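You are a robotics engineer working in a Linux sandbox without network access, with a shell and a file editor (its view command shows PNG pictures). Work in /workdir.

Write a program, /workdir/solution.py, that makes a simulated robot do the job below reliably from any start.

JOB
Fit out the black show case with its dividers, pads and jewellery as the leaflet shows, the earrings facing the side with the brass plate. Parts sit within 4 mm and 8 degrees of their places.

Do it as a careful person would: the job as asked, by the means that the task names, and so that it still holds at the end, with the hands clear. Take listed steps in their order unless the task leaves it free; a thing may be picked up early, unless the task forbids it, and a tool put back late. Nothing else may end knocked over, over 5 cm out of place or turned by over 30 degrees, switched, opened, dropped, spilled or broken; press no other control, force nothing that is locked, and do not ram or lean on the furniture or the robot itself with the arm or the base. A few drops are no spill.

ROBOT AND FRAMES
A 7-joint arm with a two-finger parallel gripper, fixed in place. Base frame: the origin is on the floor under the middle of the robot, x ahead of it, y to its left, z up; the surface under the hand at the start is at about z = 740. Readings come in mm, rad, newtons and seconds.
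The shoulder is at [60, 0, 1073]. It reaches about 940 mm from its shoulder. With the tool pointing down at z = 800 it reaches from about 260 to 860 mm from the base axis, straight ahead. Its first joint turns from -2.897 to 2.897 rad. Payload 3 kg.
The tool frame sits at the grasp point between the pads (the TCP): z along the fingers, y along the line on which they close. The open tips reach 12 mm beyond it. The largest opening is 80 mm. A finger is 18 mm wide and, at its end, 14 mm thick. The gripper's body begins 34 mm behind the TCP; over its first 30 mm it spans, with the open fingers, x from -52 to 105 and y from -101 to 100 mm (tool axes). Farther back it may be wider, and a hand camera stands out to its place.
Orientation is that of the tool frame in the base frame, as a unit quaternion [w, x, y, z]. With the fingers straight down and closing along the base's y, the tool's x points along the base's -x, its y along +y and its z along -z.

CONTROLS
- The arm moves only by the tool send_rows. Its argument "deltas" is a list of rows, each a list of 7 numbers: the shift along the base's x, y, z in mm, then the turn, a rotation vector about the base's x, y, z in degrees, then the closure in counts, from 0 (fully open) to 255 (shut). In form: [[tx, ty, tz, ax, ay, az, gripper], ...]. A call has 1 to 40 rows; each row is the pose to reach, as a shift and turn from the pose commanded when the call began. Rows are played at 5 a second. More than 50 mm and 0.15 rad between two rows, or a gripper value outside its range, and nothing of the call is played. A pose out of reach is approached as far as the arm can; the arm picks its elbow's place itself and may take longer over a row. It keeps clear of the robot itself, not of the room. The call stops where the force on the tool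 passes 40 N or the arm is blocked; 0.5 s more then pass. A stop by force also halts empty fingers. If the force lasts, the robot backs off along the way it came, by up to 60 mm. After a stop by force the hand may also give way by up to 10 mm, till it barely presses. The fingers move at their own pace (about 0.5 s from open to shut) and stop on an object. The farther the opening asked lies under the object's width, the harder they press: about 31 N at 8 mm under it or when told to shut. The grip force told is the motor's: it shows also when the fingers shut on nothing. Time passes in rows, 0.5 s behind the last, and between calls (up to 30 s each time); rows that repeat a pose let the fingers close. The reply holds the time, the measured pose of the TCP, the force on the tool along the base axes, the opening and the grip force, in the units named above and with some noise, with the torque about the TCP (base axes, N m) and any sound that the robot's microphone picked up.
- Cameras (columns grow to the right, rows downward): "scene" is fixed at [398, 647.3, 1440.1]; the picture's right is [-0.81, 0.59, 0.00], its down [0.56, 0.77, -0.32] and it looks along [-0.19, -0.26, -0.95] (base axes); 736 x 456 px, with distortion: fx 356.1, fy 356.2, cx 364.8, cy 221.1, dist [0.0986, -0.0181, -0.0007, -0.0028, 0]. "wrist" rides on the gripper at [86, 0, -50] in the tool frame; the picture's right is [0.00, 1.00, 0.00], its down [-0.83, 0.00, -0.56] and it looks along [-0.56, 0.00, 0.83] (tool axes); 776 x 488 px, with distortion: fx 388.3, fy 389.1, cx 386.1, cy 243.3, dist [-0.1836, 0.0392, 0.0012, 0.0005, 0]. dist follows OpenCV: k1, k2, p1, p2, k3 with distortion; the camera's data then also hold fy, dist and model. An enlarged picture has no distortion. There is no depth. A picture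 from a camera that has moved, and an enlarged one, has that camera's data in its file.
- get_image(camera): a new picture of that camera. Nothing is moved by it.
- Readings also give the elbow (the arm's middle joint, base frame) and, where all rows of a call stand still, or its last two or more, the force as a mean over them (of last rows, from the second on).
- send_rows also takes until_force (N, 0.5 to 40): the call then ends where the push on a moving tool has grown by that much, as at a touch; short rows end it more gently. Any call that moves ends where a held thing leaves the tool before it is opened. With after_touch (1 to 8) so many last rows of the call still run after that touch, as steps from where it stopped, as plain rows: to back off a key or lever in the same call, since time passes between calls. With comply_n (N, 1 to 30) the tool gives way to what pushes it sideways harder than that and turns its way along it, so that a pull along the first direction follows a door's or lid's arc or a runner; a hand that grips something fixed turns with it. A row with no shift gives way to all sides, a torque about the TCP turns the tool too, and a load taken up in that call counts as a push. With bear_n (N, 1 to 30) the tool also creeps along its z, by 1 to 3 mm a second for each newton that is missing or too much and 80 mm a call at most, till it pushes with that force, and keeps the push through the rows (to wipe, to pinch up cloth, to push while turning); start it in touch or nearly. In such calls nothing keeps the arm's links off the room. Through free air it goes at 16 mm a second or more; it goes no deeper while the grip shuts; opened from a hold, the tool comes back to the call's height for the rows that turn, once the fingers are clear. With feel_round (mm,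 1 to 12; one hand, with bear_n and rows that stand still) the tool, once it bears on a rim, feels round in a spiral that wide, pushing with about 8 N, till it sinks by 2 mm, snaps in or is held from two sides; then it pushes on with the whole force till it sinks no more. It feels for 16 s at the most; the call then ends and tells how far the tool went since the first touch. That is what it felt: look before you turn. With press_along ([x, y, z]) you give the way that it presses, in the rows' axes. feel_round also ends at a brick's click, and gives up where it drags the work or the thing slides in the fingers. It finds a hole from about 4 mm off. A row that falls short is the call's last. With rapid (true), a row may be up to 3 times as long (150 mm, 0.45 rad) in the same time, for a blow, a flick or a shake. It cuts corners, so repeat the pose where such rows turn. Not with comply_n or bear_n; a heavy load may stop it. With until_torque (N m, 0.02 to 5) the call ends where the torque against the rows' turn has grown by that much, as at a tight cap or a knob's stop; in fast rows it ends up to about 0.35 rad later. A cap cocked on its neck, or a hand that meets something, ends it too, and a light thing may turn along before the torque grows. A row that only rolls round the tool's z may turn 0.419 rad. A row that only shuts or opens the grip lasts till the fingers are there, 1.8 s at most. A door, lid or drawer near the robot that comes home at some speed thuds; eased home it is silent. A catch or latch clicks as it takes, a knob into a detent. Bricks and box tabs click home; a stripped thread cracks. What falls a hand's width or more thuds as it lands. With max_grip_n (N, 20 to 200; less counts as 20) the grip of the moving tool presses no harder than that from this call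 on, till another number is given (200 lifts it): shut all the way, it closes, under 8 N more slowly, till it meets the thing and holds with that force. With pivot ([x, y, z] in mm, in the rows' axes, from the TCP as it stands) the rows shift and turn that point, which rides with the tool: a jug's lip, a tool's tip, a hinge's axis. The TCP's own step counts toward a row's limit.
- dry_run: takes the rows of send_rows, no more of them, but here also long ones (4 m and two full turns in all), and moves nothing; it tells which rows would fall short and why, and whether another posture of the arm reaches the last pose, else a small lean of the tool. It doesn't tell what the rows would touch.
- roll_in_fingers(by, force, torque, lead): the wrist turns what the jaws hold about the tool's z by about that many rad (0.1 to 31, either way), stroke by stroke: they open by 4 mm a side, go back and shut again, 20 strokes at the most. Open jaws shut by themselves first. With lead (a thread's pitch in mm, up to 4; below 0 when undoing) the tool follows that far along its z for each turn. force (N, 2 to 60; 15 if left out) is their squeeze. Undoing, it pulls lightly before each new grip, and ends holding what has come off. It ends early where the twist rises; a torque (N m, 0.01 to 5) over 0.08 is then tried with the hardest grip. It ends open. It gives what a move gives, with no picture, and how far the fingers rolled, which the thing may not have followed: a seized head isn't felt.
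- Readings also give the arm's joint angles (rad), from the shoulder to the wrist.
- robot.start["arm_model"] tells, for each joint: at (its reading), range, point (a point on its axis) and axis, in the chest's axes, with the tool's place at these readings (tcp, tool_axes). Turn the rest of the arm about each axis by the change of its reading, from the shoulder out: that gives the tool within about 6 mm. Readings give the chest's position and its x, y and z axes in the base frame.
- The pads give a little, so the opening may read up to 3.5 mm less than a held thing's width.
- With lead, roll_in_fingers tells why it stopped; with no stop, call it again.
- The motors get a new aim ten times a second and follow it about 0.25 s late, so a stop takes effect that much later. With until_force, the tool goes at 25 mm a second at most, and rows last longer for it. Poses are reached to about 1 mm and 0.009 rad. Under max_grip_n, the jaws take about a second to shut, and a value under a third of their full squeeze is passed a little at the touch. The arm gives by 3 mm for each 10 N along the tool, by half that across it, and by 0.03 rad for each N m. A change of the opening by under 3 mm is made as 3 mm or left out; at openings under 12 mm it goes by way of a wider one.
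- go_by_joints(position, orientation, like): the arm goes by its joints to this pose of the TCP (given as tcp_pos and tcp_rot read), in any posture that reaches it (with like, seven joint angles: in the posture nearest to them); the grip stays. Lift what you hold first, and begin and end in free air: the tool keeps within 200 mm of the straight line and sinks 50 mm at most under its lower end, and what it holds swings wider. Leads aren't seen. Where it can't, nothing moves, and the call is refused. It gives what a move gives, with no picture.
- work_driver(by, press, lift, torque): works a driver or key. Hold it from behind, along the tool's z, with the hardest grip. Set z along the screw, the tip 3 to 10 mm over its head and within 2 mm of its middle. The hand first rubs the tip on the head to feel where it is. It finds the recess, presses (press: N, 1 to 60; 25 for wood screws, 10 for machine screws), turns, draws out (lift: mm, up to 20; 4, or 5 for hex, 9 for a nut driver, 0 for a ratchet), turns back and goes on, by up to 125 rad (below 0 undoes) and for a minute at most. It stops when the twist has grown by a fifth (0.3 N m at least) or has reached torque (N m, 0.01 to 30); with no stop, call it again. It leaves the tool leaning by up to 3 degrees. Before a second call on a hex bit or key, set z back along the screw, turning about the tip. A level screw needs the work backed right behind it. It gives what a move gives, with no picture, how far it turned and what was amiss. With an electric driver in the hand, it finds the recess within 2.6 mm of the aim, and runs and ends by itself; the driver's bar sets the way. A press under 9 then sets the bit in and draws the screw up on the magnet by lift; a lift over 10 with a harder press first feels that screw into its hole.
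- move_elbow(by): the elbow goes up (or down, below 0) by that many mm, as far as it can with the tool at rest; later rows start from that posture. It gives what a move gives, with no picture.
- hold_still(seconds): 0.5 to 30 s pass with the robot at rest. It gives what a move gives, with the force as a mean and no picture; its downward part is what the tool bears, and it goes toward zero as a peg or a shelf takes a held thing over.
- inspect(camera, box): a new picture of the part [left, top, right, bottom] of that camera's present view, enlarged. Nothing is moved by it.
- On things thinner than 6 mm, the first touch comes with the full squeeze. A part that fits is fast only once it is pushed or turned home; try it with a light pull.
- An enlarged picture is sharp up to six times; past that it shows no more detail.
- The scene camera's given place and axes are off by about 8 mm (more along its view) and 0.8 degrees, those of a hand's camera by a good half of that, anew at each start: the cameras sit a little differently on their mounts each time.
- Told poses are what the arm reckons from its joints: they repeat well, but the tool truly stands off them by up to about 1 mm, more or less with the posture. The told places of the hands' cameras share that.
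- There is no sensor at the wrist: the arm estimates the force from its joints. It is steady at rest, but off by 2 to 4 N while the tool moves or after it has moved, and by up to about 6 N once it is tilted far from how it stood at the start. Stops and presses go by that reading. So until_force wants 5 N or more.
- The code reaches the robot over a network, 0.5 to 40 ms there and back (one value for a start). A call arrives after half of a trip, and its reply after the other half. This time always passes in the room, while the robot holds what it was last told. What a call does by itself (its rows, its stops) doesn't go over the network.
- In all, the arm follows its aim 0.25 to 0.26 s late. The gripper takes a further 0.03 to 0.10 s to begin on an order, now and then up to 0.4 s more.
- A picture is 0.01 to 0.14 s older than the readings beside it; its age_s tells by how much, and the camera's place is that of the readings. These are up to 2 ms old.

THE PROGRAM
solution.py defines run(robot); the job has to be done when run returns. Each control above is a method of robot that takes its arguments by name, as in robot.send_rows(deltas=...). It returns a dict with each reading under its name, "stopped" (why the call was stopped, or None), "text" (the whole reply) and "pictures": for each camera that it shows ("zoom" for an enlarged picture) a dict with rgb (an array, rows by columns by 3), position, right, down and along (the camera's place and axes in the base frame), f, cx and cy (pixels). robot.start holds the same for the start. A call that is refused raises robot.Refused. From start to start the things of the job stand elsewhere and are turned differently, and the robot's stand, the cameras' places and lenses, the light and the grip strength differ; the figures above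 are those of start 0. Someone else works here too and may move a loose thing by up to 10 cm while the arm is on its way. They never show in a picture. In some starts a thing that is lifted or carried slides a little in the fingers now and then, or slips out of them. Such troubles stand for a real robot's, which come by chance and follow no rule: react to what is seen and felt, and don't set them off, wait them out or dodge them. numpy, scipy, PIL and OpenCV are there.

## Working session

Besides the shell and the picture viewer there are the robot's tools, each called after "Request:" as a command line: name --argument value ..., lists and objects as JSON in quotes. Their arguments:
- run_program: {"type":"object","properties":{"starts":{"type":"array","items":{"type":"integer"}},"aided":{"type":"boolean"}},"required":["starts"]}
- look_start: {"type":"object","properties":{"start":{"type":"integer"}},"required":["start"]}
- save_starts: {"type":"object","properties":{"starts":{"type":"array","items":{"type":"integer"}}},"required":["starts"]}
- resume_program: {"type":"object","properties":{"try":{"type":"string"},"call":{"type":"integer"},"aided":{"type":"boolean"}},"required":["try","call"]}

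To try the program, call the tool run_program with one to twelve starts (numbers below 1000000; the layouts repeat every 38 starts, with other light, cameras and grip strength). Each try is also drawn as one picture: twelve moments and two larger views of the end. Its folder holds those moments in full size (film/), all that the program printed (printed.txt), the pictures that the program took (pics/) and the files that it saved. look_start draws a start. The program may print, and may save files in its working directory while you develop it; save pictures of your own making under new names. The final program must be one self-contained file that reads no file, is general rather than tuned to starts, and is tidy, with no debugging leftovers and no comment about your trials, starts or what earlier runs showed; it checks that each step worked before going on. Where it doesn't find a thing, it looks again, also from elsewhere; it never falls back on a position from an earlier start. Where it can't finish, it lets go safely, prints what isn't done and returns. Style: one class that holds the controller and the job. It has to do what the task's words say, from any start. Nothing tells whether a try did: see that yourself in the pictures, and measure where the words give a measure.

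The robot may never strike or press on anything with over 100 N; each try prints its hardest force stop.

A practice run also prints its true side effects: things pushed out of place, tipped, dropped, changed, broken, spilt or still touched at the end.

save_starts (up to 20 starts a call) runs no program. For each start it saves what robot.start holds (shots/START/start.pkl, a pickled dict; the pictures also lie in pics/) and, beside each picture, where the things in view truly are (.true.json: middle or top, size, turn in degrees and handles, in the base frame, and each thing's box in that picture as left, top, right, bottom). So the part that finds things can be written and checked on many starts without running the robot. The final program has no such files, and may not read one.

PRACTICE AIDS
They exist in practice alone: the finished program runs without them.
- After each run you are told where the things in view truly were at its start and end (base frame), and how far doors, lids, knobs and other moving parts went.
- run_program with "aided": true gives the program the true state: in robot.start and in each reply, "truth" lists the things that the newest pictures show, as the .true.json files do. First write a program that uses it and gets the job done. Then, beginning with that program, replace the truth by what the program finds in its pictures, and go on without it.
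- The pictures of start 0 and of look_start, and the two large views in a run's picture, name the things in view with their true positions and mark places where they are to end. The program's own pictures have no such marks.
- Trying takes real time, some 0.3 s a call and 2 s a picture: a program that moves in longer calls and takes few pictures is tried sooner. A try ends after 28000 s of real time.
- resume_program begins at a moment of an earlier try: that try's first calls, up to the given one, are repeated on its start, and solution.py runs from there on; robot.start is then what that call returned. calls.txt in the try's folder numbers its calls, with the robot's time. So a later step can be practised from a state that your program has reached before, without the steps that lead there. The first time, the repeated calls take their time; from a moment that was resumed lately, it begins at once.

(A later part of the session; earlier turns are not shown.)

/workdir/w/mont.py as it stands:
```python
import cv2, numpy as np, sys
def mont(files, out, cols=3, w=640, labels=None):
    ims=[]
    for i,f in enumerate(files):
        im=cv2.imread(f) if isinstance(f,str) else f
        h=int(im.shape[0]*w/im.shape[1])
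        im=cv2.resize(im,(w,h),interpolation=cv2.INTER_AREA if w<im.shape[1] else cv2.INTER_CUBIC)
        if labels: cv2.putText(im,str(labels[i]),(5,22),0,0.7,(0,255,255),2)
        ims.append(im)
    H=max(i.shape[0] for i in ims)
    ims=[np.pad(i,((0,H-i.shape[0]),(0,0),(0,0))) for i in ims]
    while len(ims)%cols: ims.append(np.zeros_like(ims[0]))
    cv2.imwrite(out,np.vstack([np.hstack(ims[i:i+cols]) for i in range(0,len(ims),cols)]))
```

View /workdir/w/sc12.png

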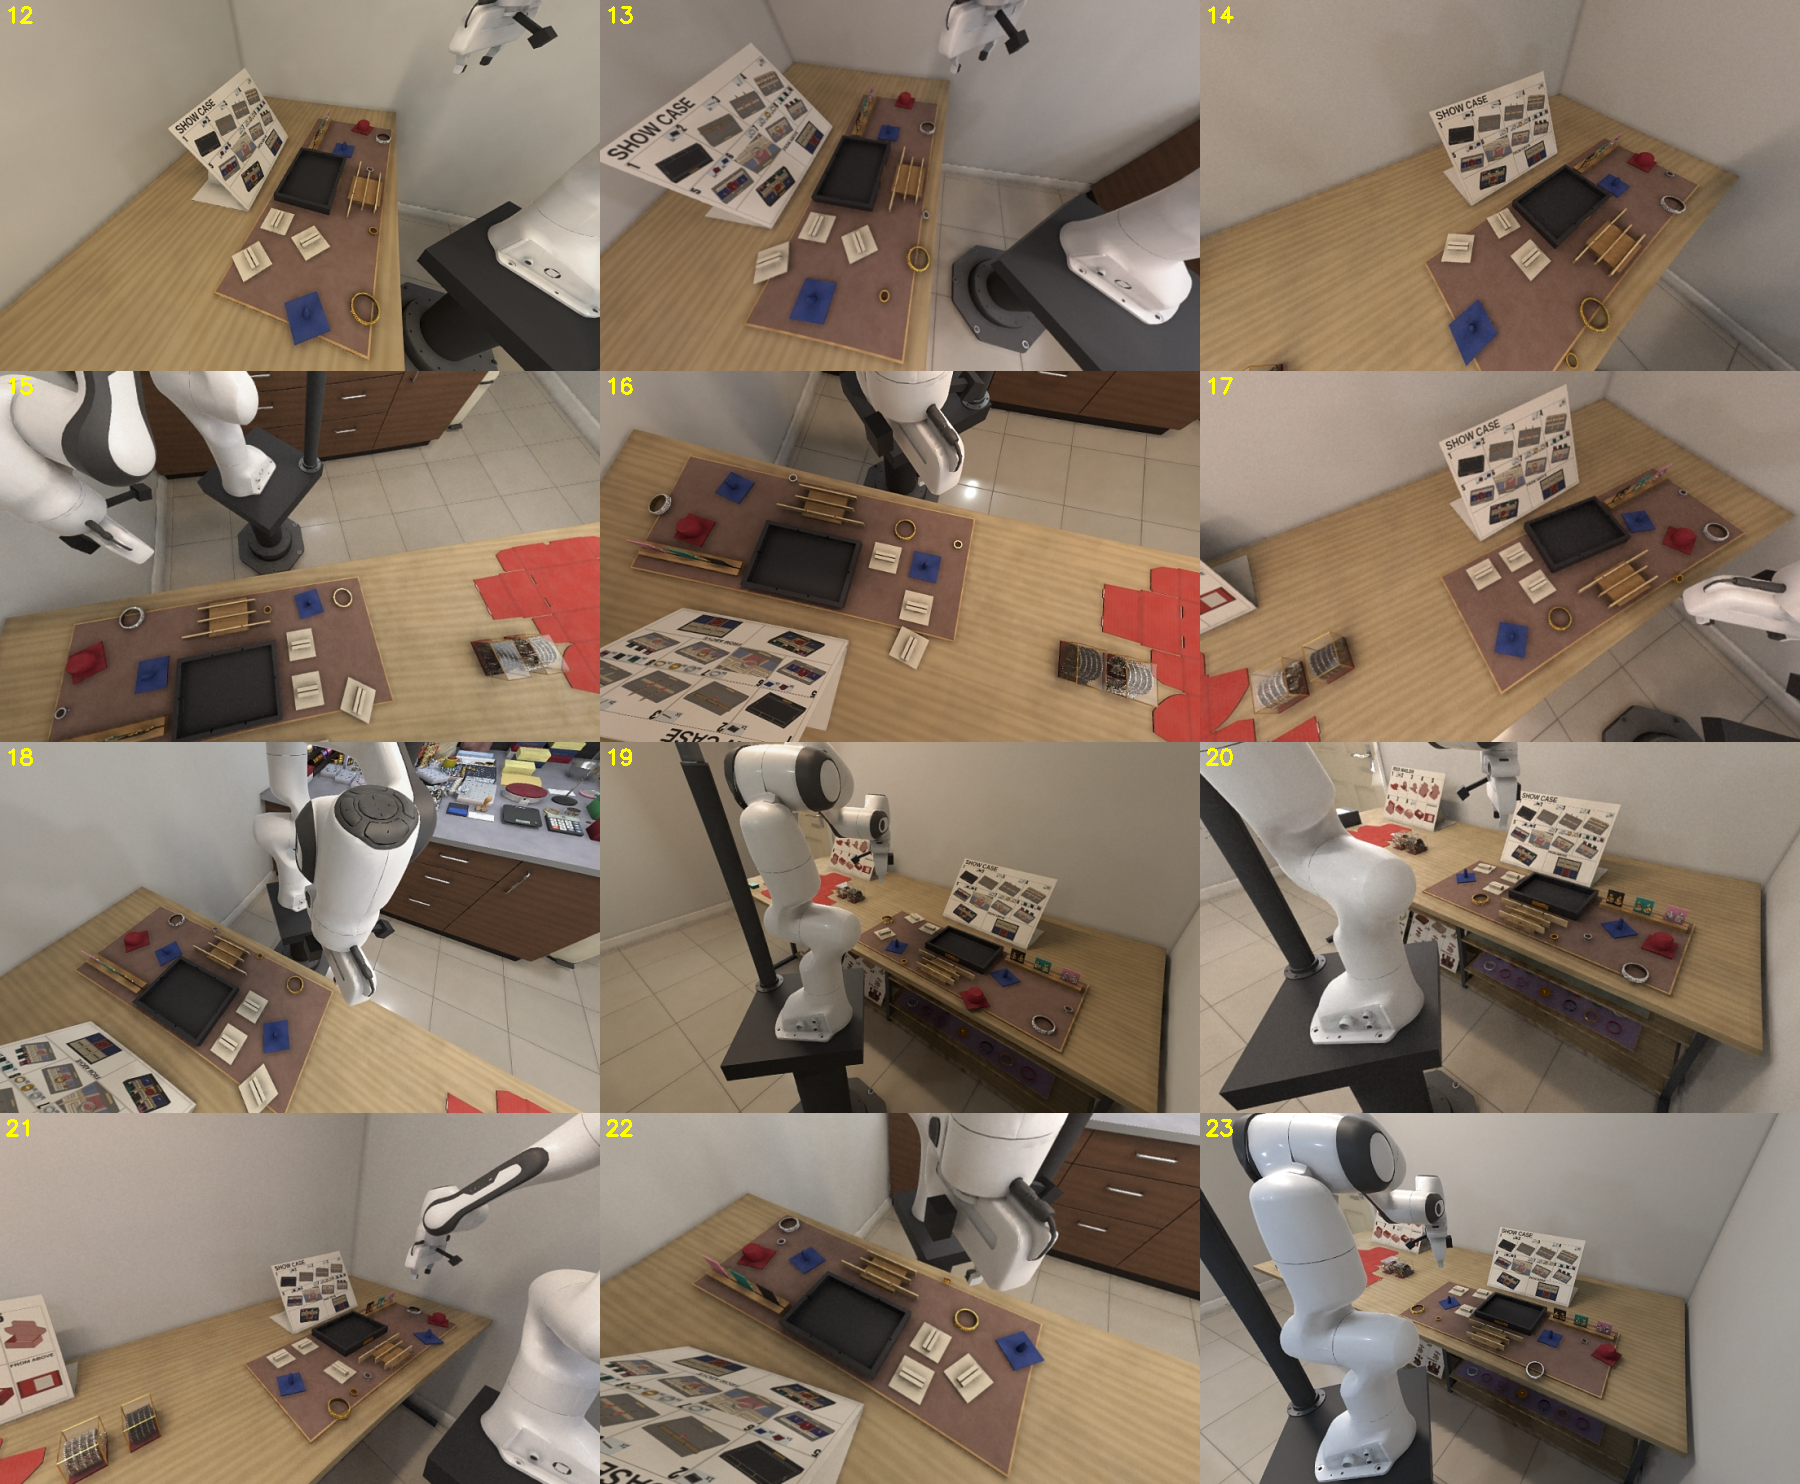

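```bash
cd /workdir; cat > w/base.py <<'E'
import numpy as np, cv2, pickle, time
from scipy.spatial.transform import Rotation as Rot
def Rz(a): return Rot.from_euler('z',a,degrees=True).as_matrix()
DOWN=np.diag([-1.,1,-1])
class B:
    def __init__(s,robot):
        s.r=robot; s.last=robot.start
        s.p=np.array(robot.start['tcp_pos'],float); q=robot.start['tcp_rot']
        s.R=Rot.from_quat([q[1],q[2],q[3],q[0]]).as_matrix(); s.g=0; s.n=0
    def go(s,p,R=None,g=None,step=40,**kw):
        R=s.R if R is None else R; g=s.g if g is None else g
        d=np.array(p,float)-s.p; rv=Rot.from_matrix(R@s.R.T).as_rotvec()
        n=int(max(1,np.ceil(np.linalg.norm(d)/step),np.ceil(np.linalg.norm(rv)/0.13)))
        rows=[[*(d*k/n),*np.degrees(rv*k/n),g] for k in range(1,n+1)]
        rows=[[float(x) for x in r] for r in rows]
        o=s.r.send_rows(deltas=rows,**kw); s.last=o; s.p=np.array(p,float); s.R=R; s.g=g
        print(o['text'],list(o['pictures']))
        return o
    def pic(s,name,cam='wrist',box=None):
        o=s.r.get_image(camera=cam) if box is None else s.r.inspect(camera=cam,box=box)
        P=list(o['pictures'].values())[0]
        print(name,list(o['pictures']),{k:(v if k!='rgb' else v.shape) for k,v in P.items()})
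        pickle.dump((P,o.get('truth'),o['tcp_pos'],o['tcp_rot']),open(name+'.pkl','wb'))
        cv2.imwrite(name+'.png',P['rgb'][...,::-1]); return P
E
cat w/base.py > solution.py; cat >> solution.py <<'E'
def run(robot):
    b=B(robot)
    T=robot.start['truth']; print(T)
    if isinstance(T,dict): T=T['things']
    c=[t for t in T if 'case' in t['name']][0]
    C=np.array(c['centre']); yaw=c['yaw']; Rc=Rz(yaw)
    W=lambda x,y,z: Rc@np.array([x,y,0.])+np.array([C[0],C[1],z])
    R0=Rz(yaw+90)@DOWN
    tilt=lambda a: Rot.from_rotvec(Rc[:,0]*np.radians(a)).as_matrix()@R0
    b.go(W(0,-30,1020),tilt(10))
    b.pic('leaf')
    for i,bx in enumerate([[200,0,400,126],[380,0,580,126],[200,100,400,226],[380,100,580,226],[200,200,400,326],[380,200,580,326]]):
        b.pic('leaf%d'%i,box=bx)
    b.go(W(0,30,960),tilt(-25)); b.pic('case'); b.pic('casez',box=[200,50,580,290])
    b.go(W(0,-150,900),tilt(0)); b.pic('rack')
    b.go(W(280,0,900),tilt(0)); b.pic('cards')
    b.go(W(-260,0,900),tilt(0)); b.pic('pads')
E
```

```text
(no output)
```

Request:
run_program --starts '[2]' --aided true

```text
start 2: the program crashed; ended at 1 s after 2 calls; force stops 0; side effects: none; picture: runs/004_start2/film.png
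truly, at the start (base frame, mm): black show case middle [558.0, 7.0, 764.0], turned -90.0 degrees; long divider middle [418.0, 8.0, 765.0], turned -90.0 degrees; short divider middle [383.0, 8.0, 765.0], turned -90.0 degrees; short divider middle [348.0, 8.0, 765.0], turned -90.0 degrees; cream slotted pad middle [615.0, 204.0, 758.0], turned 149.0 degrees; pink earring card middle [602.0, -358.0, 785.0], turned -90.0 degrees; cream slotted pad middle [605.0, 317.0, 758.0], turned -90.0 degrees; black earring card middle [603.0, -188.0, 785.0], turned -90.0 degrees; cream slotted pad middle [483.0, 219.0, 758.0], turned -91.0 degrees; teal earring card middle [602.0, -273.0, 785.0], turned -90.0 degrees; blue finger pad middle [480.0, 393.0, 770.0], turned 177.0 degrees; gold band ring middle [372.0, 199.0, 753.0], turned -101.0 degrees; narrow gold bangle middle [335.0, 302.0, 755.0], turned 78.0 degrees; blue finger pad middle [468.0, -172.0, 770.0], turned 2.0 degrees; silver band ring middle [534.0, -249.0, 753.0], turned -104.0 degrees; narrow silver bangle middle [395.0, -322.0, 755.0], turned 38.0 degrees
truly, at the end (base frame, mm): black show case middle [558.0, 7.0, 764.0], turned -90.0 degrees; long divider middle [418.0, 8.0, 765.0], turned -90.0 degrees; short divider middle [383.0, 8.0, 765.0], turned -90.0 degrees; short divider middle [348.0, 8.0, 765.0], turned -90.0 degrees; cream slotted pad middle [615.0, 204.0, 758.0], turned 149.0 degrees; pink earring card middle [602.0, -358.0, 785.0], turned -90.0 degrees; cream slotted pad middle [605.0, 317.0, 758.0], turned -90.0 degrees; black earring card middle [603.0, -188.0, 785.0], turned -90.0 degrees; cream slotted pad middle [483.0, 219.0, 758.0], turned -91.0 degrees; teal earring card middle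 [602.0, -273.0, 785.0], turned -90.0 degrees; blue finger pad middle [480.0, 393.0, 770.0], turned 177.0 degrees; gold band ring middle [372.0, 199.0, 753.0], turned -101.0 degrees; narrow gold bangle middle [335.0, 302.0, 755.0], turned 78.0 degrees; blue finger pad middle [468.0, -172.0, 770.0], turned 2.0 degrees; silver band ring middle [534.0, -249.0, 753.0], turned -104.0 degrees; narrow silver bangle middle [395.0, -322.0, 755.0], turned 38.0 degrees
753.0, 817.0]}, {'name': 'cream slotted pad', 'centre': [483.0, 219.0, 758.0], 'size': [75.0, 75.0, 19.0], 'yaw': -91.0, 'tilt': 0, 'foot_top_z': [749.0, 768.0]}, {'name': 'teal earring card', 'centre': [602.0, -273.0, 785.0], 'size': [50.0, 5.0, 64.0], 'yaw': -90.0, 'tilt': 5, 'foot_top_z': [753.0, 817.0]}, {'name': 'blue finger pad', 'centre': [480.0, 393.0, 770.0], 'size': [75.0, 75.0, 42.0], 'yaw': 177.0, 'tilt': 0, 'foot_top_z': [749.0, 791.0]}, {'name': 'gold band ring', 'centre': [372.0, 199.0, 753.0], 'size': [23.0, 21.0, 9.0], 'yaw': -101.0, 'tilt': 0, 'foot_top_z': [749.0, 758.0]}, {'name': 'narrow gold bangle', 'centre': [335.0, 302.0, 755.0], 'size': [60.0, 60.0, 12.0], 'yaw': 78.0, 'tilt': 0, 'foot_top_z': [749.0, 761.0]}, {'name': 'blue finger pad', 'centre': [468.0, -172.0, 770.0], 'size': [75.0, 75.0, 42.0], 'yaw': 2.0, 'tilt': 0, 'foot_top_z': [749.0, 791.0]}, {'name': 'silver band ring', 'centre': [534.0, -249.0, 753.0], 'size': [23.0, 21.0, 9.0], 'yaw': -104.0, 'tilt': 0, 'foot_top_z': [749.0, 758.0]}, {'name': 'narrow silver bangle', 'centre': [395.0, -322.0, 755.0], 'size': [60.0, 60.0, 12.0], 'yaw': 38.0, 'tilt': 0, 'foot_top_z': [749.0, 761.0]}]
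t: 1.2
tcp_pos: [528.1, 7.2, 1019.9]
tcp_rot: [0.086, 0.003, 0.996, 0.0]
force: [-1.1, -1.5, 0.4]
torque: [0.13, -0.15, 0.0]
grip_width: 79.9
gripper_force: 0.0
joint angles: [0.04, -0.248, -0.024, 2.538, -0.016, 0.679, 0.033]
elbow: [62.0, -1.9, 1400.0]
joints allow a turn about the tool's z of: [2.094, -3.84]
chest position: [0.0, 0.0, 1073.2]
chest axes: [[1.0, 0.0, -0.0001], [0.0, 1.0, -0.0001], [0.0001, 0.0001, 1.0]] []
leaf ['wrist'] {'position': array([ 433.3,    7.4, 1055. ]), 'right': array([ 5.5e-03,  1.0e+00, -5.0e-04]), 'down': array([ 0.7182, -0.0036,  0.6959]), 'along': array([ 0.6958, -0.0042, -0.7182]), 'f': 388.3, 'cx': 386.1, 'cy': 243.3, 'fy': 389.1, 'dist': array([-0.1836,  0.0392,  0.0012,  0.0005,  0.    ]), 'model': 'radial', 'age_s': 0.042, 'rgb': (488, 776, 3)}
Traceback (most recent call last):
  File "solution.py", line 35, in run
    b.pic('leaf')
    ~~~~~^^^^^^^^
  File "solution.py", line 23, in pic
    pickle.dump((P,o.get('truth'),o['tcp_pos'],o['tcp_rot']),open(name+'.pkl','wb'))
                                  ~^^^^^^^^^^^
KeyError: 'tcp_pos'
```

```bash
cd /workdir; sed -i "s/o\['tcp_pos'\],o\['tcp_rot'\])/s.last['tcp_pos'],s.last['tcp_rot'])/" w/base.py solution.py; sed -i "s/; print(T)//" solution.py; sed -i "s/print(o\['text'\],list(o\['pictures'\]))/print('go',np.round(p,1),o['tcp_pos'],o['force'],o['grip_width'],o['stopped'])/; s/        print(name,list.*//" w/base.py solution.py
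```

```text
(no output)
```

Request:
run_program --starts '[2]' --aided true

```text
start 2: the program ran to its end; ended at 12 s after 17 calls; force stops 0; side effects: none; picture: runs/005_start2/film.png
truly, at the start (base frame, mm): black show case middle [558.0, 7.0, 764.0], turned -90.0 degrees; long divider middle [418.0, 8.0, 765.0], turned -90.0 degrees; short divider middle [383.0, 8.0, 765.0], turned -90.0 degrees; short divider middle [348.0, 8.0, 765.0], turned -90.0 degrees; cream slotted pad middle [615.0, 204.0, 758.0], turned 149.0 degrees; pink earring card middle [602.0, -358.0, 785.0], turned -90.0 degrees; cream slotted pad middle [605.0, 317.0, 758.0], turned -90.0 degrees; black earring card middle [603.0, -188.0, 785.0], turned -90.0 degrees; cream slotted pad middle [483.0, 219.0, 758.0], turned -91.0 degrees; teal earring card middle [602.0, -273.0, 785.0], turned -90.0 degrees; blue finger pad middle [480.0, 393.0, 770.0], turned 177.0 degrees; gold band ring middle [372.0, 199.0, 753.0], turned -101.0 degrees; narrow gold bangle middle [335.0, 302.0, 755.0], turned 78.0 degrees; blue finger pad middle [468.0, -172.0, 770.0], turned 2.0 degrees; silver band ring middle [534.0, -249.0, 753.0], turned -104.0 degrees; narrow silver bangle middle [395.0, -322.0, 755.0], turned 38.0 degrees
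truly, at the end (base frame, mm): black show case middle [558.0, 7.0, 764.0], turned -90.0 degrees; long divider middle [418.0, 8.0, 765.0], turned -90.0 degrees; short divider middle [383.0, 8.0, 765.0], turned -90.0 degrees; short divider middle [348.0, 8.0, 765.0], turned -90.0 degrees; cream slotted pad middle [615.0, 204.0, 758.0], turned 149.0 degrees; pink earring card middle [602.0, -358.0, 785.0], turned -90.0 degrees; cream slotted pad middle [605.0, 317.0, 758.0], turned -90.0 degrees; black earring card middle [603.0, -188.0, 785.0], turned -90.0 degrees; cream slotted pad middle [483.0, 219.0, 758.0], turned -91.0 degrees; teal earring card middle [602.0, -273.0, 785.0], turned -90.0 degrees; blue finger pad middle [480.0, 393.0, 770.0], turned 177.0 degrees; gold band ring middle [372.0, 199.0, 753.0], turned -101.0 degrees; narrow gold bangle middle [335.0, 302.0, 755.0], turned 78.0 degrees; blue finger pad middle [468.0, -172.0, 770.0], turned 2.0 degrees; silver band ring middle [534.0, -249.0, 753.0], turned -104.0 degrees; narrow silver bangle middle [395.0, -322.0, 755.0], turned 38.0 degrees
go [ 528.    7. 1020.] [527.8, 7.2, 1020.3] [-1.4, -1.2, 0.5] 79.9 None
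go [588.   7. 960.] [587.8, 7.0, 960.2] [-1.5, -0.7, 0.8] 79.9 None
go [408.   7. 900.] [406.7, 7.1, 900.3] [0.6, -1.3, 1.9] 79.9 None
go [ 558. -273.  900.] [558.3, -272.1, 900.1] [-0.7, -1.2, 1.5] 79.9 None
go [558. 267. 900.] [558.4, 266.2, 900.5] [0.7, -0.5, 0.9] 79.9 None
```

```bash
cd /workdir/runs/005_start2; ls . pics film; cd /workdir/w; python3 -c "
from mont import *
d='../runs/005_start2/'
mont([d+'leaf%d.png'%i for i in range(6)],'m.png',cols=2,w=900)
mont([d+n+'.png' for n in ['leaf','case','casez','rack','cards','pads']],'m2.png',cols=2,w=900)
"; cat /workdir/runs/005_start2/pics/*zoom*.json | head -c 600
```

```text
.:
calls.txt
cards.pkl
cards.png
case.pkl
case.png
casez.pkl
casez.png
film
film.png
leaf.pkl
leaf.png
leaf0.pkl
leaf0.png
leaf1.pkl
leaf1.png
leaf2.pkl
leaf2.png
leaf3.pkl
leaf3.png
leaf4.pkl
leaf4.png
leaf5.pkl
leaf5.png
pads.pkl
pads.png
pics
printed.txt
rack.pkl
rack.png
solution.py

film:
00_0s.png
01_0s.png
02_0s.png
03_8s.png
04_8s.png
05_8s.png
06_8s.png
07_8s.png
08_8s.png
09_12s.png
10_12s.png
11_12s.png

pics:
000_scene.json
000_scene.png
000_wrist.json
000_wrist.png
002_wrist.json
002_wrist.png
003_zoom.json
003_zoom.png
004_zoom.json
004_zoom.png
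005_zoom.json
005_zoom.png
006_zoom.json
006_zoom.png
007_zoom.json
007_zoom.png
008_zoom.json
008_zoom.png
010_wrist.json
010_wrist.png
011_zoom.json
011_zoom.png
013_wrist.json
013_wrist.png
016_wrist.json
016_wrist.png
018_wrist.json
018_wrist.png
{"position": [433.2, 7.0, 1055.9], "right": [0.0029, 1.0, 0.0005], "down": [0.7214, -0.0024, 0.6925], "along": [0.6925, -0.0017, -0.7214], "f": 1191.3, "cx": 691.8, "cy": 853.1, "age_s": 0.025}{"position": [433.1, 6.9, 1055.8], "right": [0.0027, 1.0, 0.0008], "down": [0.7212, -0.0025, 0.6926], "along": [0.6926, -0.0013, -0.7212], "f": 1185.2, "cx": 59.1, "cy": 851.2, "age_s": 0.052}{"position": [433.1, 6.9, 1055.5], "right": [0.0033, 1.0, 0.0007], "down": [0.7191, -0.0029, 0.6949], "along": [0.6949, -0.0018, -0.7191], "f": 1381.1, "cx": 719.5, "cy": 548.8, "age_s": 0.046}{"position": [432.8, 7
```

View /workdir/w/m2.png

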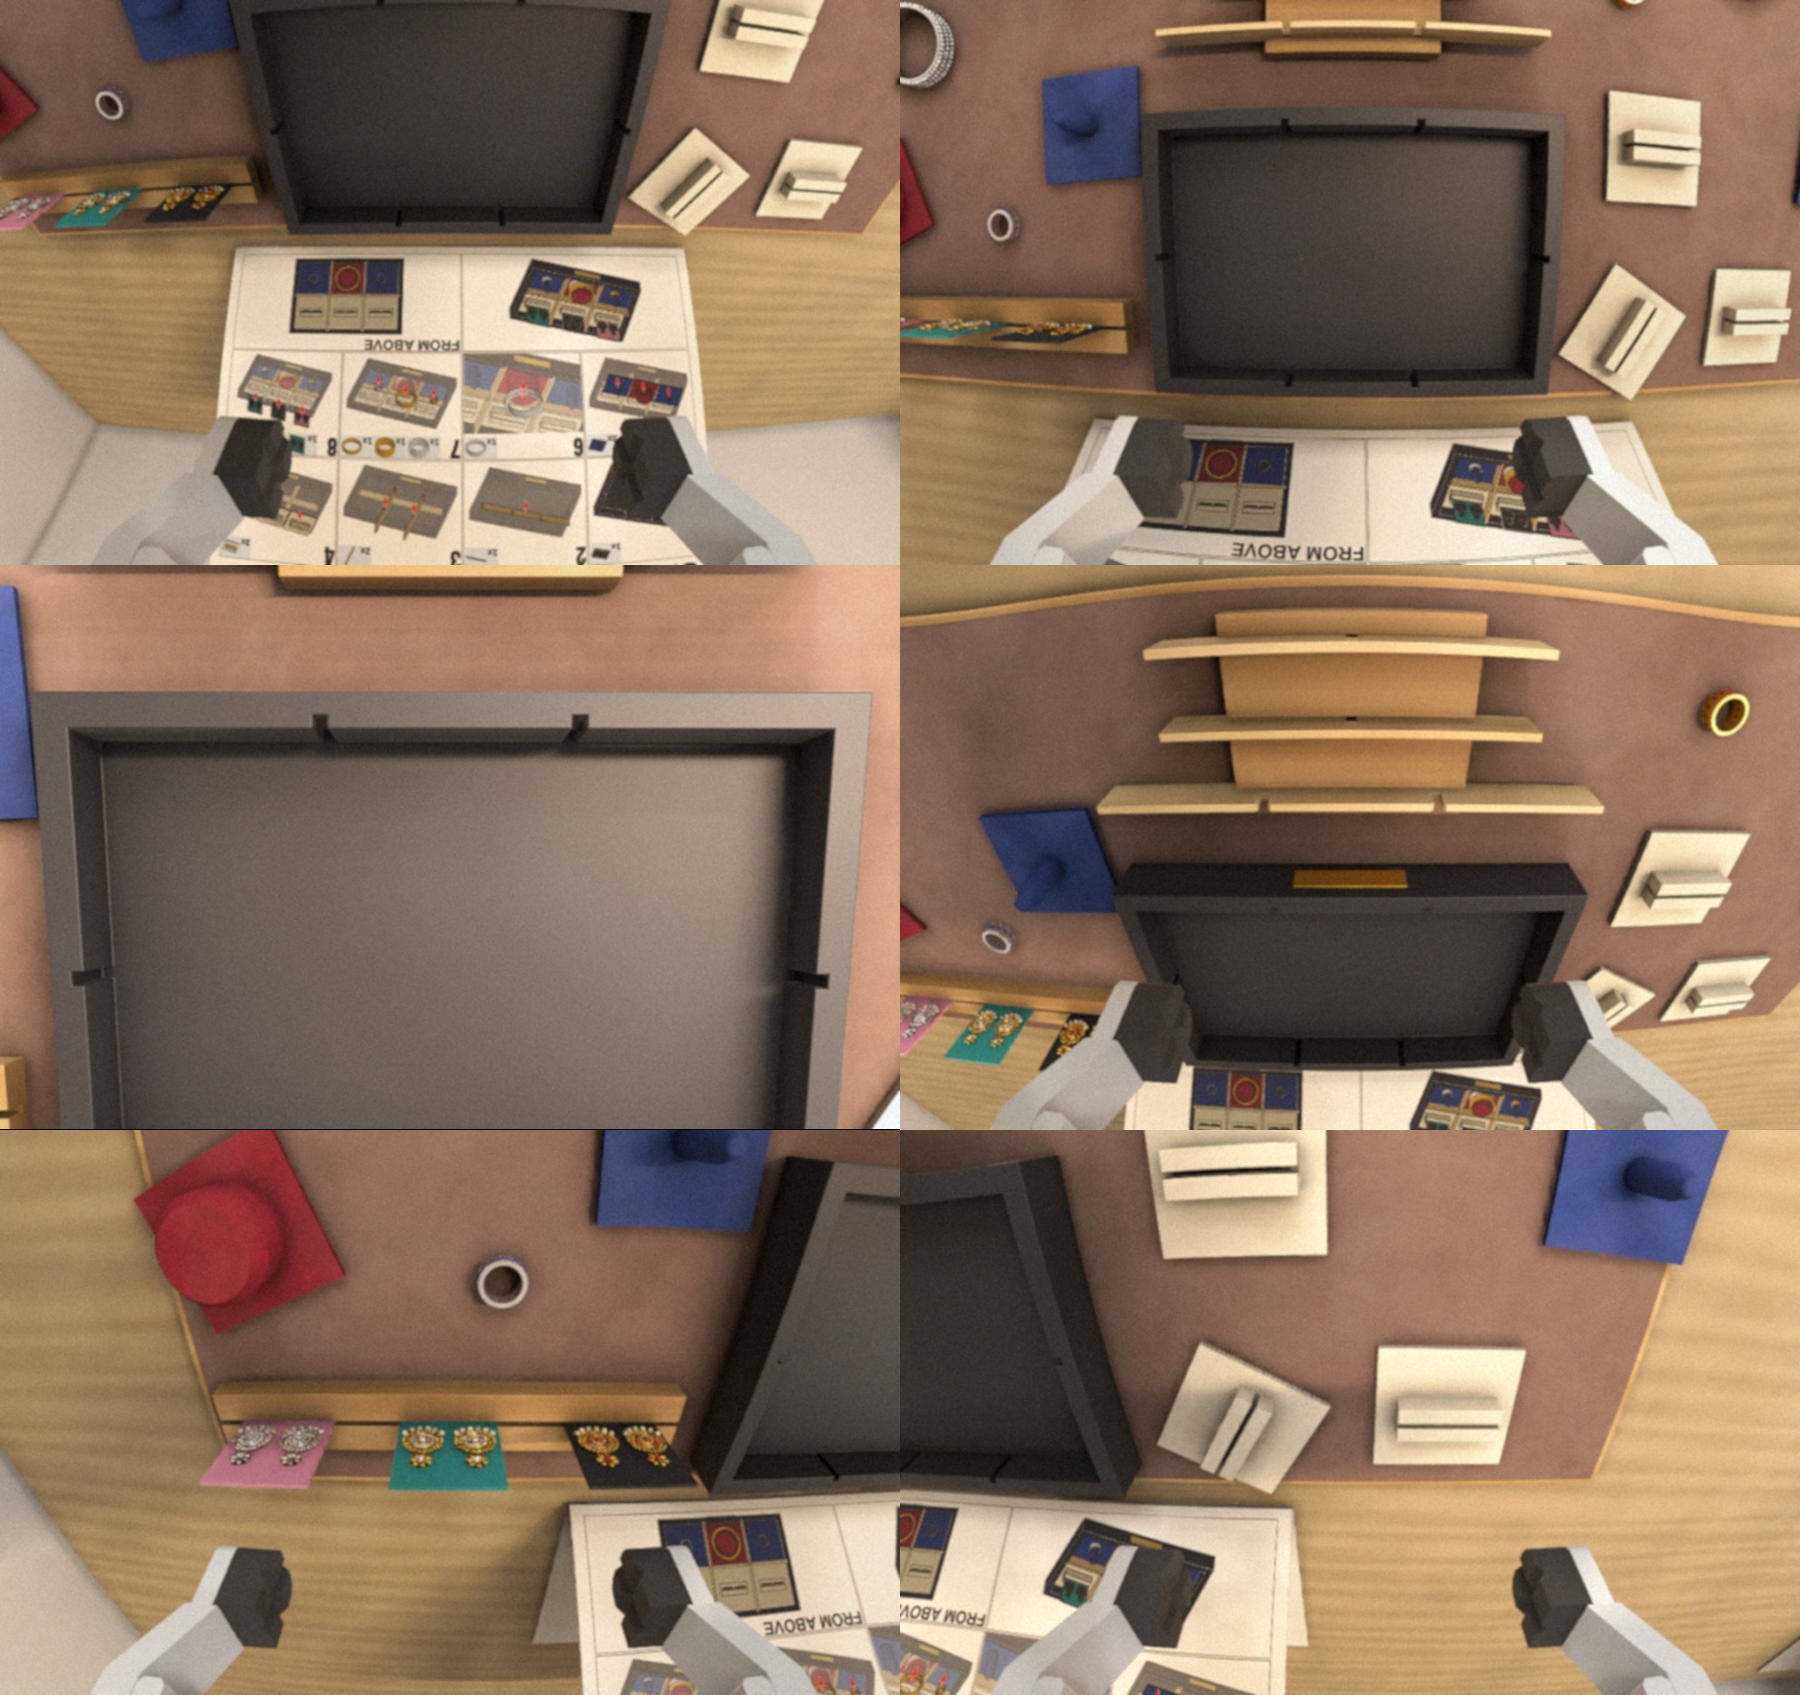

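View /workdir/runs/005_start2/film.png

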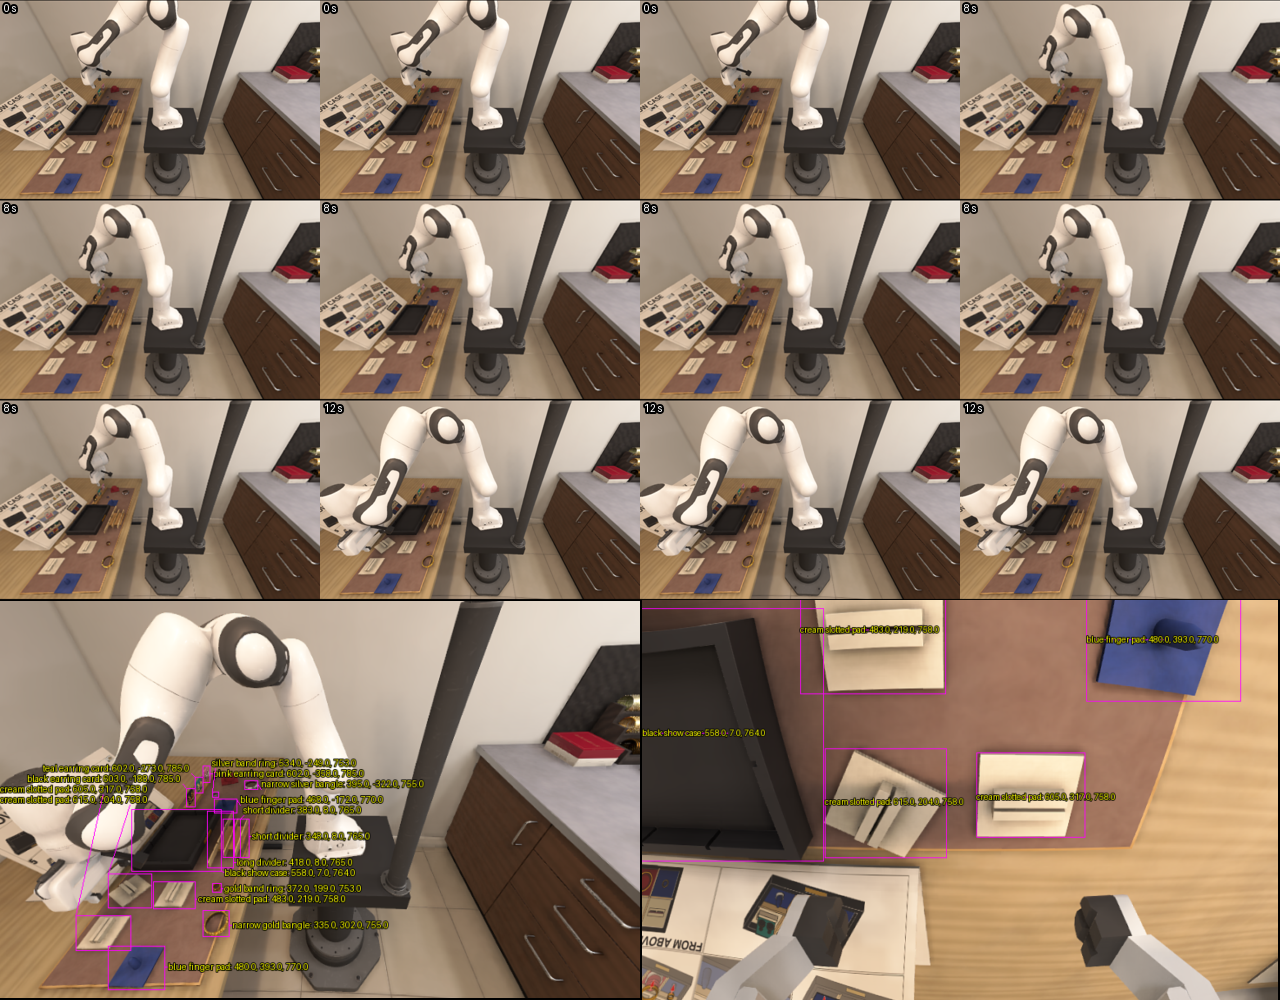

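```bash
cd /workdir; cat w/base.py > solution.py; cat >> solution.py <<'E'
def run(robot):
    b=B(robot)
    T=robot.start['truth']
    c=[t for t in T if 'case' in t['name']][0]
    C=np.array(c['centre']); yaw=c['yaw']; Rc=Rz(yaw)
    W=lambda x,y,z: Rc@np.array([x,y,0.])+np.array([C[0],C[1],z])
    R0=Rz(yaw+90)@DOWN
    tilt=lambda a: Rot.from_rotvec(Rc[:,0]*np.radians(a)).as_matrix()@R0
    b.go(W(0,30,1040),tilt(38))
    b.go(W(0,30,1040),tilt(38))
    P=b.pic('leaf')
    k=0
    for y in (0,90,180,270):
      for x in (150,310,470):
        b.pic('leaf%d'%k,box=[x,y,x+170,y+107]); k+=1
E
```

```text
(no output)
```

Request:
run_program --starts '[2]' --aided true

```text
start 2: the program ran to its end; ended at 3 s after 15 calls; force stops 0; side effects: none; picture: runs/006_start2/film.png
truly, at the start (base frame, mm): black show case middle [558.0, 7.0, 764.0], turned -90.0 degrees; long divider middle [418.0, 8.0, 765.0], turned -90.0 degrees; short divider middle [383.0, 8.0, 765.0], turned -90.0 degrees; short divider middle [348.0, 8.0, 765.0], turned -90.0 degrees; cream slotted pad middle [615.0, 204.0, 758.0], turned 149.0 degrees; pink earring card middle [602.0, -358.0, 785.0], turned -90.0 degrees; cream slotted pad middle [605.0, 317.0, 758.0], turned -90.0 degrees; black earring card middle [603.0, -188.0, 785.0], turned -90.0 degrees; cream slotted pad middle [483.0, 219.0, 758.0], turned -91.0 degrees; teal earring card middle [602.0, -273.0, 785.0], turned -90.0 degrees; blue finger pad middle [480.0, 393.0, 770.0], turned 177.0 degrees; gold band ring middle [372.0, 199.0, 753.0], turned -101.0 degrees; narrow gold bangle middle [335.0, 302.0, 755.0], turned 78.0 degrees; blue finger pad middle [468.0, -172.0, 770.0], turned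 2.0 degrees; silver band ring middle [534.0, -249.0, 753.0], turned -104.0 degrees; narrow silver bangle middle [395.0, -322.0, 755.0], turned 38.0 degrees
truly, at the end (base frame, mm): black show case middle [558.0, 7.0, 764.0], turned -90.0 degrees; long divider middle [418.0, 8.0, 765.0], turned -90.0 degrees; short divider middle [383.0, 8.0, 765.0], turned -90.0 degrees; short divider middle [348.0, 8.0, 765.0], turned -90.0 degrees; cream slotted pad middle [615.0, 204.0, 758.0], turned 149.0 degrees; pink earring card middle [602.0, -358.0, 785.0], turned -90.0 degrees; cream slotted pad middle [605.0, 317.0, 758.0], turned -90.0 degrees; black earring card middle [603.0, -188.0, 785.0], turned -90.0 degrees; cream slotted pad middle [483.0, 219.0, 758.0], turned -91.0 degrees; teal earring card middle [602.0, -273.0, 785.0], turned -90.0 degrees; blue finger pad middle [480.0, 393.0, 770.0], turned 177.0 degrees; gold band ring middle [372.0, 199.0, 753.0], turned -101.0 degrees; narrow gold bangle middle [335.0, 302.0, 755.0], turned 78.0 degrees; blue finger pad middle [468.0, -172.0, 770.0], turned 2.0 degrees; silver band ring middle [534.0, -249.0, 753.0], turned -104.0 degrees; narrow silver bangle middle [395.0, -322.0, 755.0], turned 38.0 degrees
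go [ 588.    7. 1040.] [587.9, 7.1, 1040.3] [-1.3, -1.1, 0.1] 79.9 None
go [ 588.    7. 1040.] [587.8, 6.9, 1040.1] [-1.5, -1.2, -0.1] 79.9 None
```

```bash
cd /workdir/w; python3 -c "
from mont import *
d='../runs/006_start2/'
mont([cv2.imread(d+'leaf%d.png'%i)[::-1,::-1].copy() for i in range(11,-1,-1)],'m.png',cols=3,w=660)
cv2.imwrite('m2.png',cv2.resize(cv2.imread(d+'leaf.png')[::-1,::-1],None,fx=1.6,fy=1.6))
"
```

```text
(no output)
```

View /workdir/w/m.png

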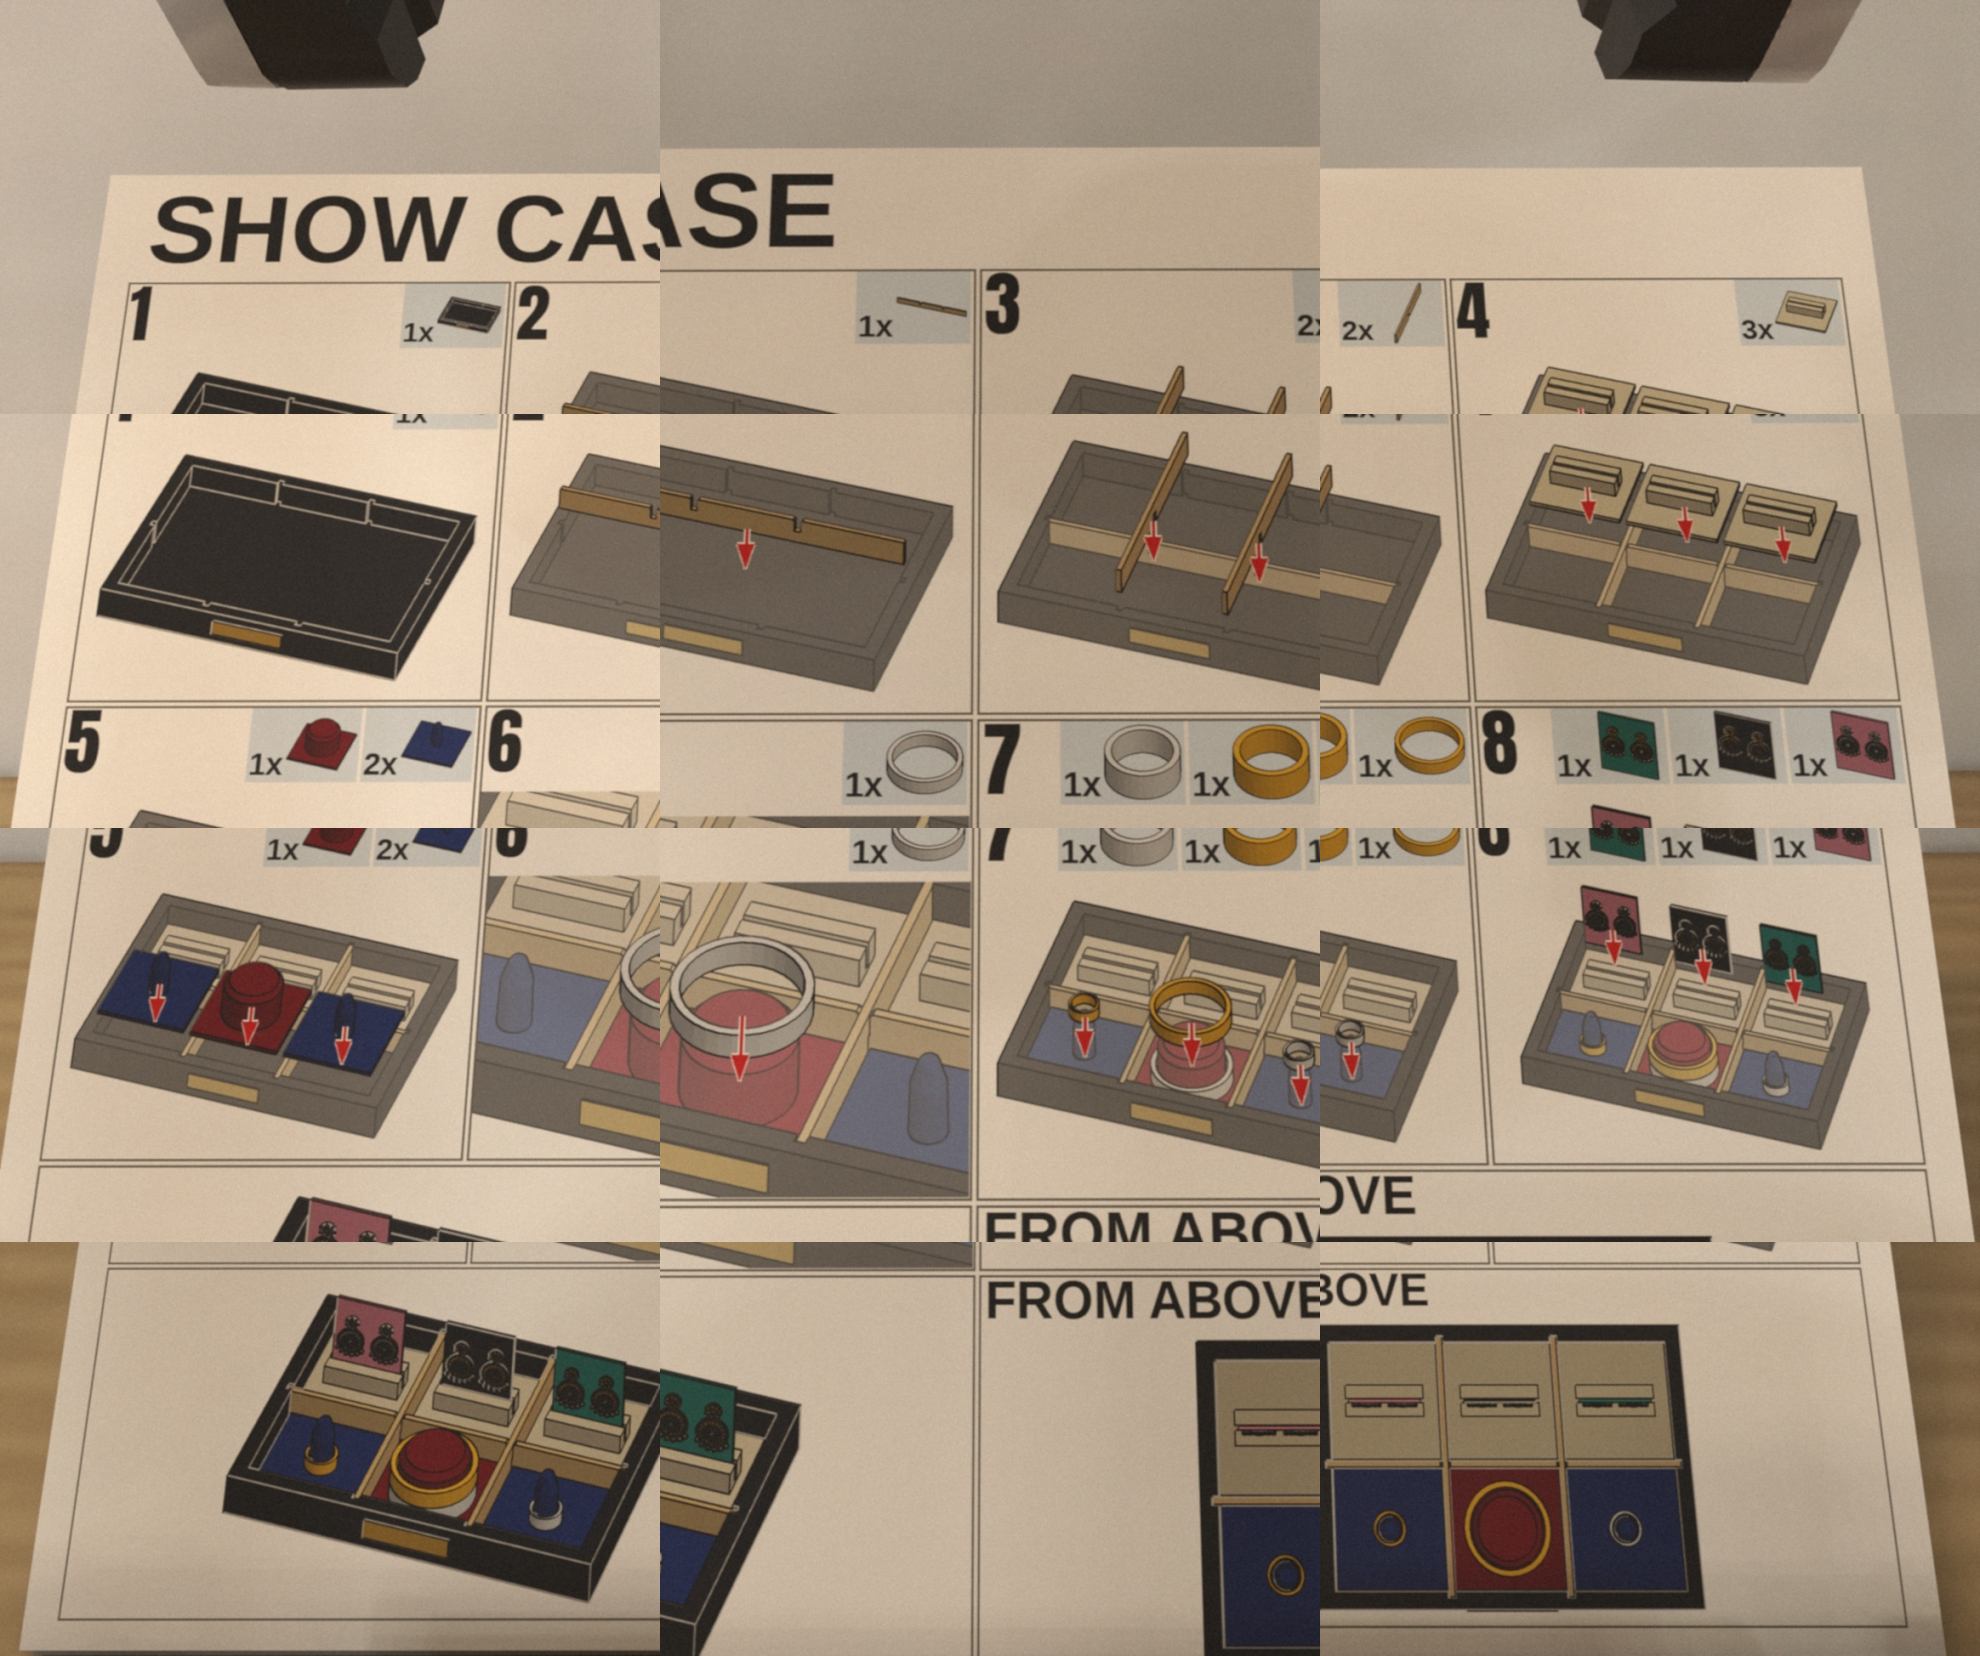

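```bash
cd /workdir; cat w/base.py > solution.py; cat >> solution.py <<'E'
def run(robot):
    b=B(robot)
    T=robot.start['truth']
    c=[t for t in T if 'case' in t['name']][0]
    C=np.array(c['centre']); yaw=c['yaw']; Rc=Rz(yaw)
    W=lambda x,y,z: Rc@np.array([x,y,0.])+np.array([C[0],C[1],z])
    R0=Rz(yaw+90)@DOWN
    tilt=lambda a,y=0: Rz(y)@Rot.from_rotvec(Rc[:,0]*np.radians(a)).as_matrix()@R0
    def hold(n):
        for i in range(n):
            o=robot.hold_still(seconds=0.5); print('  hold',o['t'],o['tcp_pos'],o['tcp_rot'],o['force'],o['torque'])
    b.go(W(0,0,900),tilt(0,60)); print(b.last['text']); hold(8)
    for k in range(1,8):
        b.go(W(0,0.2*k,900)); 
    hold(2)
    for k in range(1,8):
        b.go(W(0.2*k,1.4,900)); 
    hold(2)
    for k in range(1,8):
        b.go(W(1.4,1.4,900),tilt(0,60+0.1*k)); print(b.last['tcp_rot'],b.last['joint angles'])
    hold(2)
    b.go(W(0,0,860)); hold(4)
    b.go(W(0,0,830),until_force=8); hold(4)
    t0=time.time()
    for g in (0,60,128,190,242,255):
        b.go(W(0,0,830),g=g); b.pic('fing%d'%g)
    print('pics',time.time()-t0)
    b.go(W(0,0,900),g=0)
    k=0
    for (x,y,z,t,a) in [(0,30,900,-25,0),(0,0,880,-10,90),(0,0,880,-10,-90),(0,-30,900,-15,-135),(0,0,900,-15,45),(0,0,900,-15,-45),(60,40,830,0,0),(-60,-40,830,0,-90),(0,-40,850,15,0)]:
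        b.go(W(x,y,z),tilt(t,a)); hold(2); b.pic('cal%d'%k); k+=1
E
```

```text
(no output)
```

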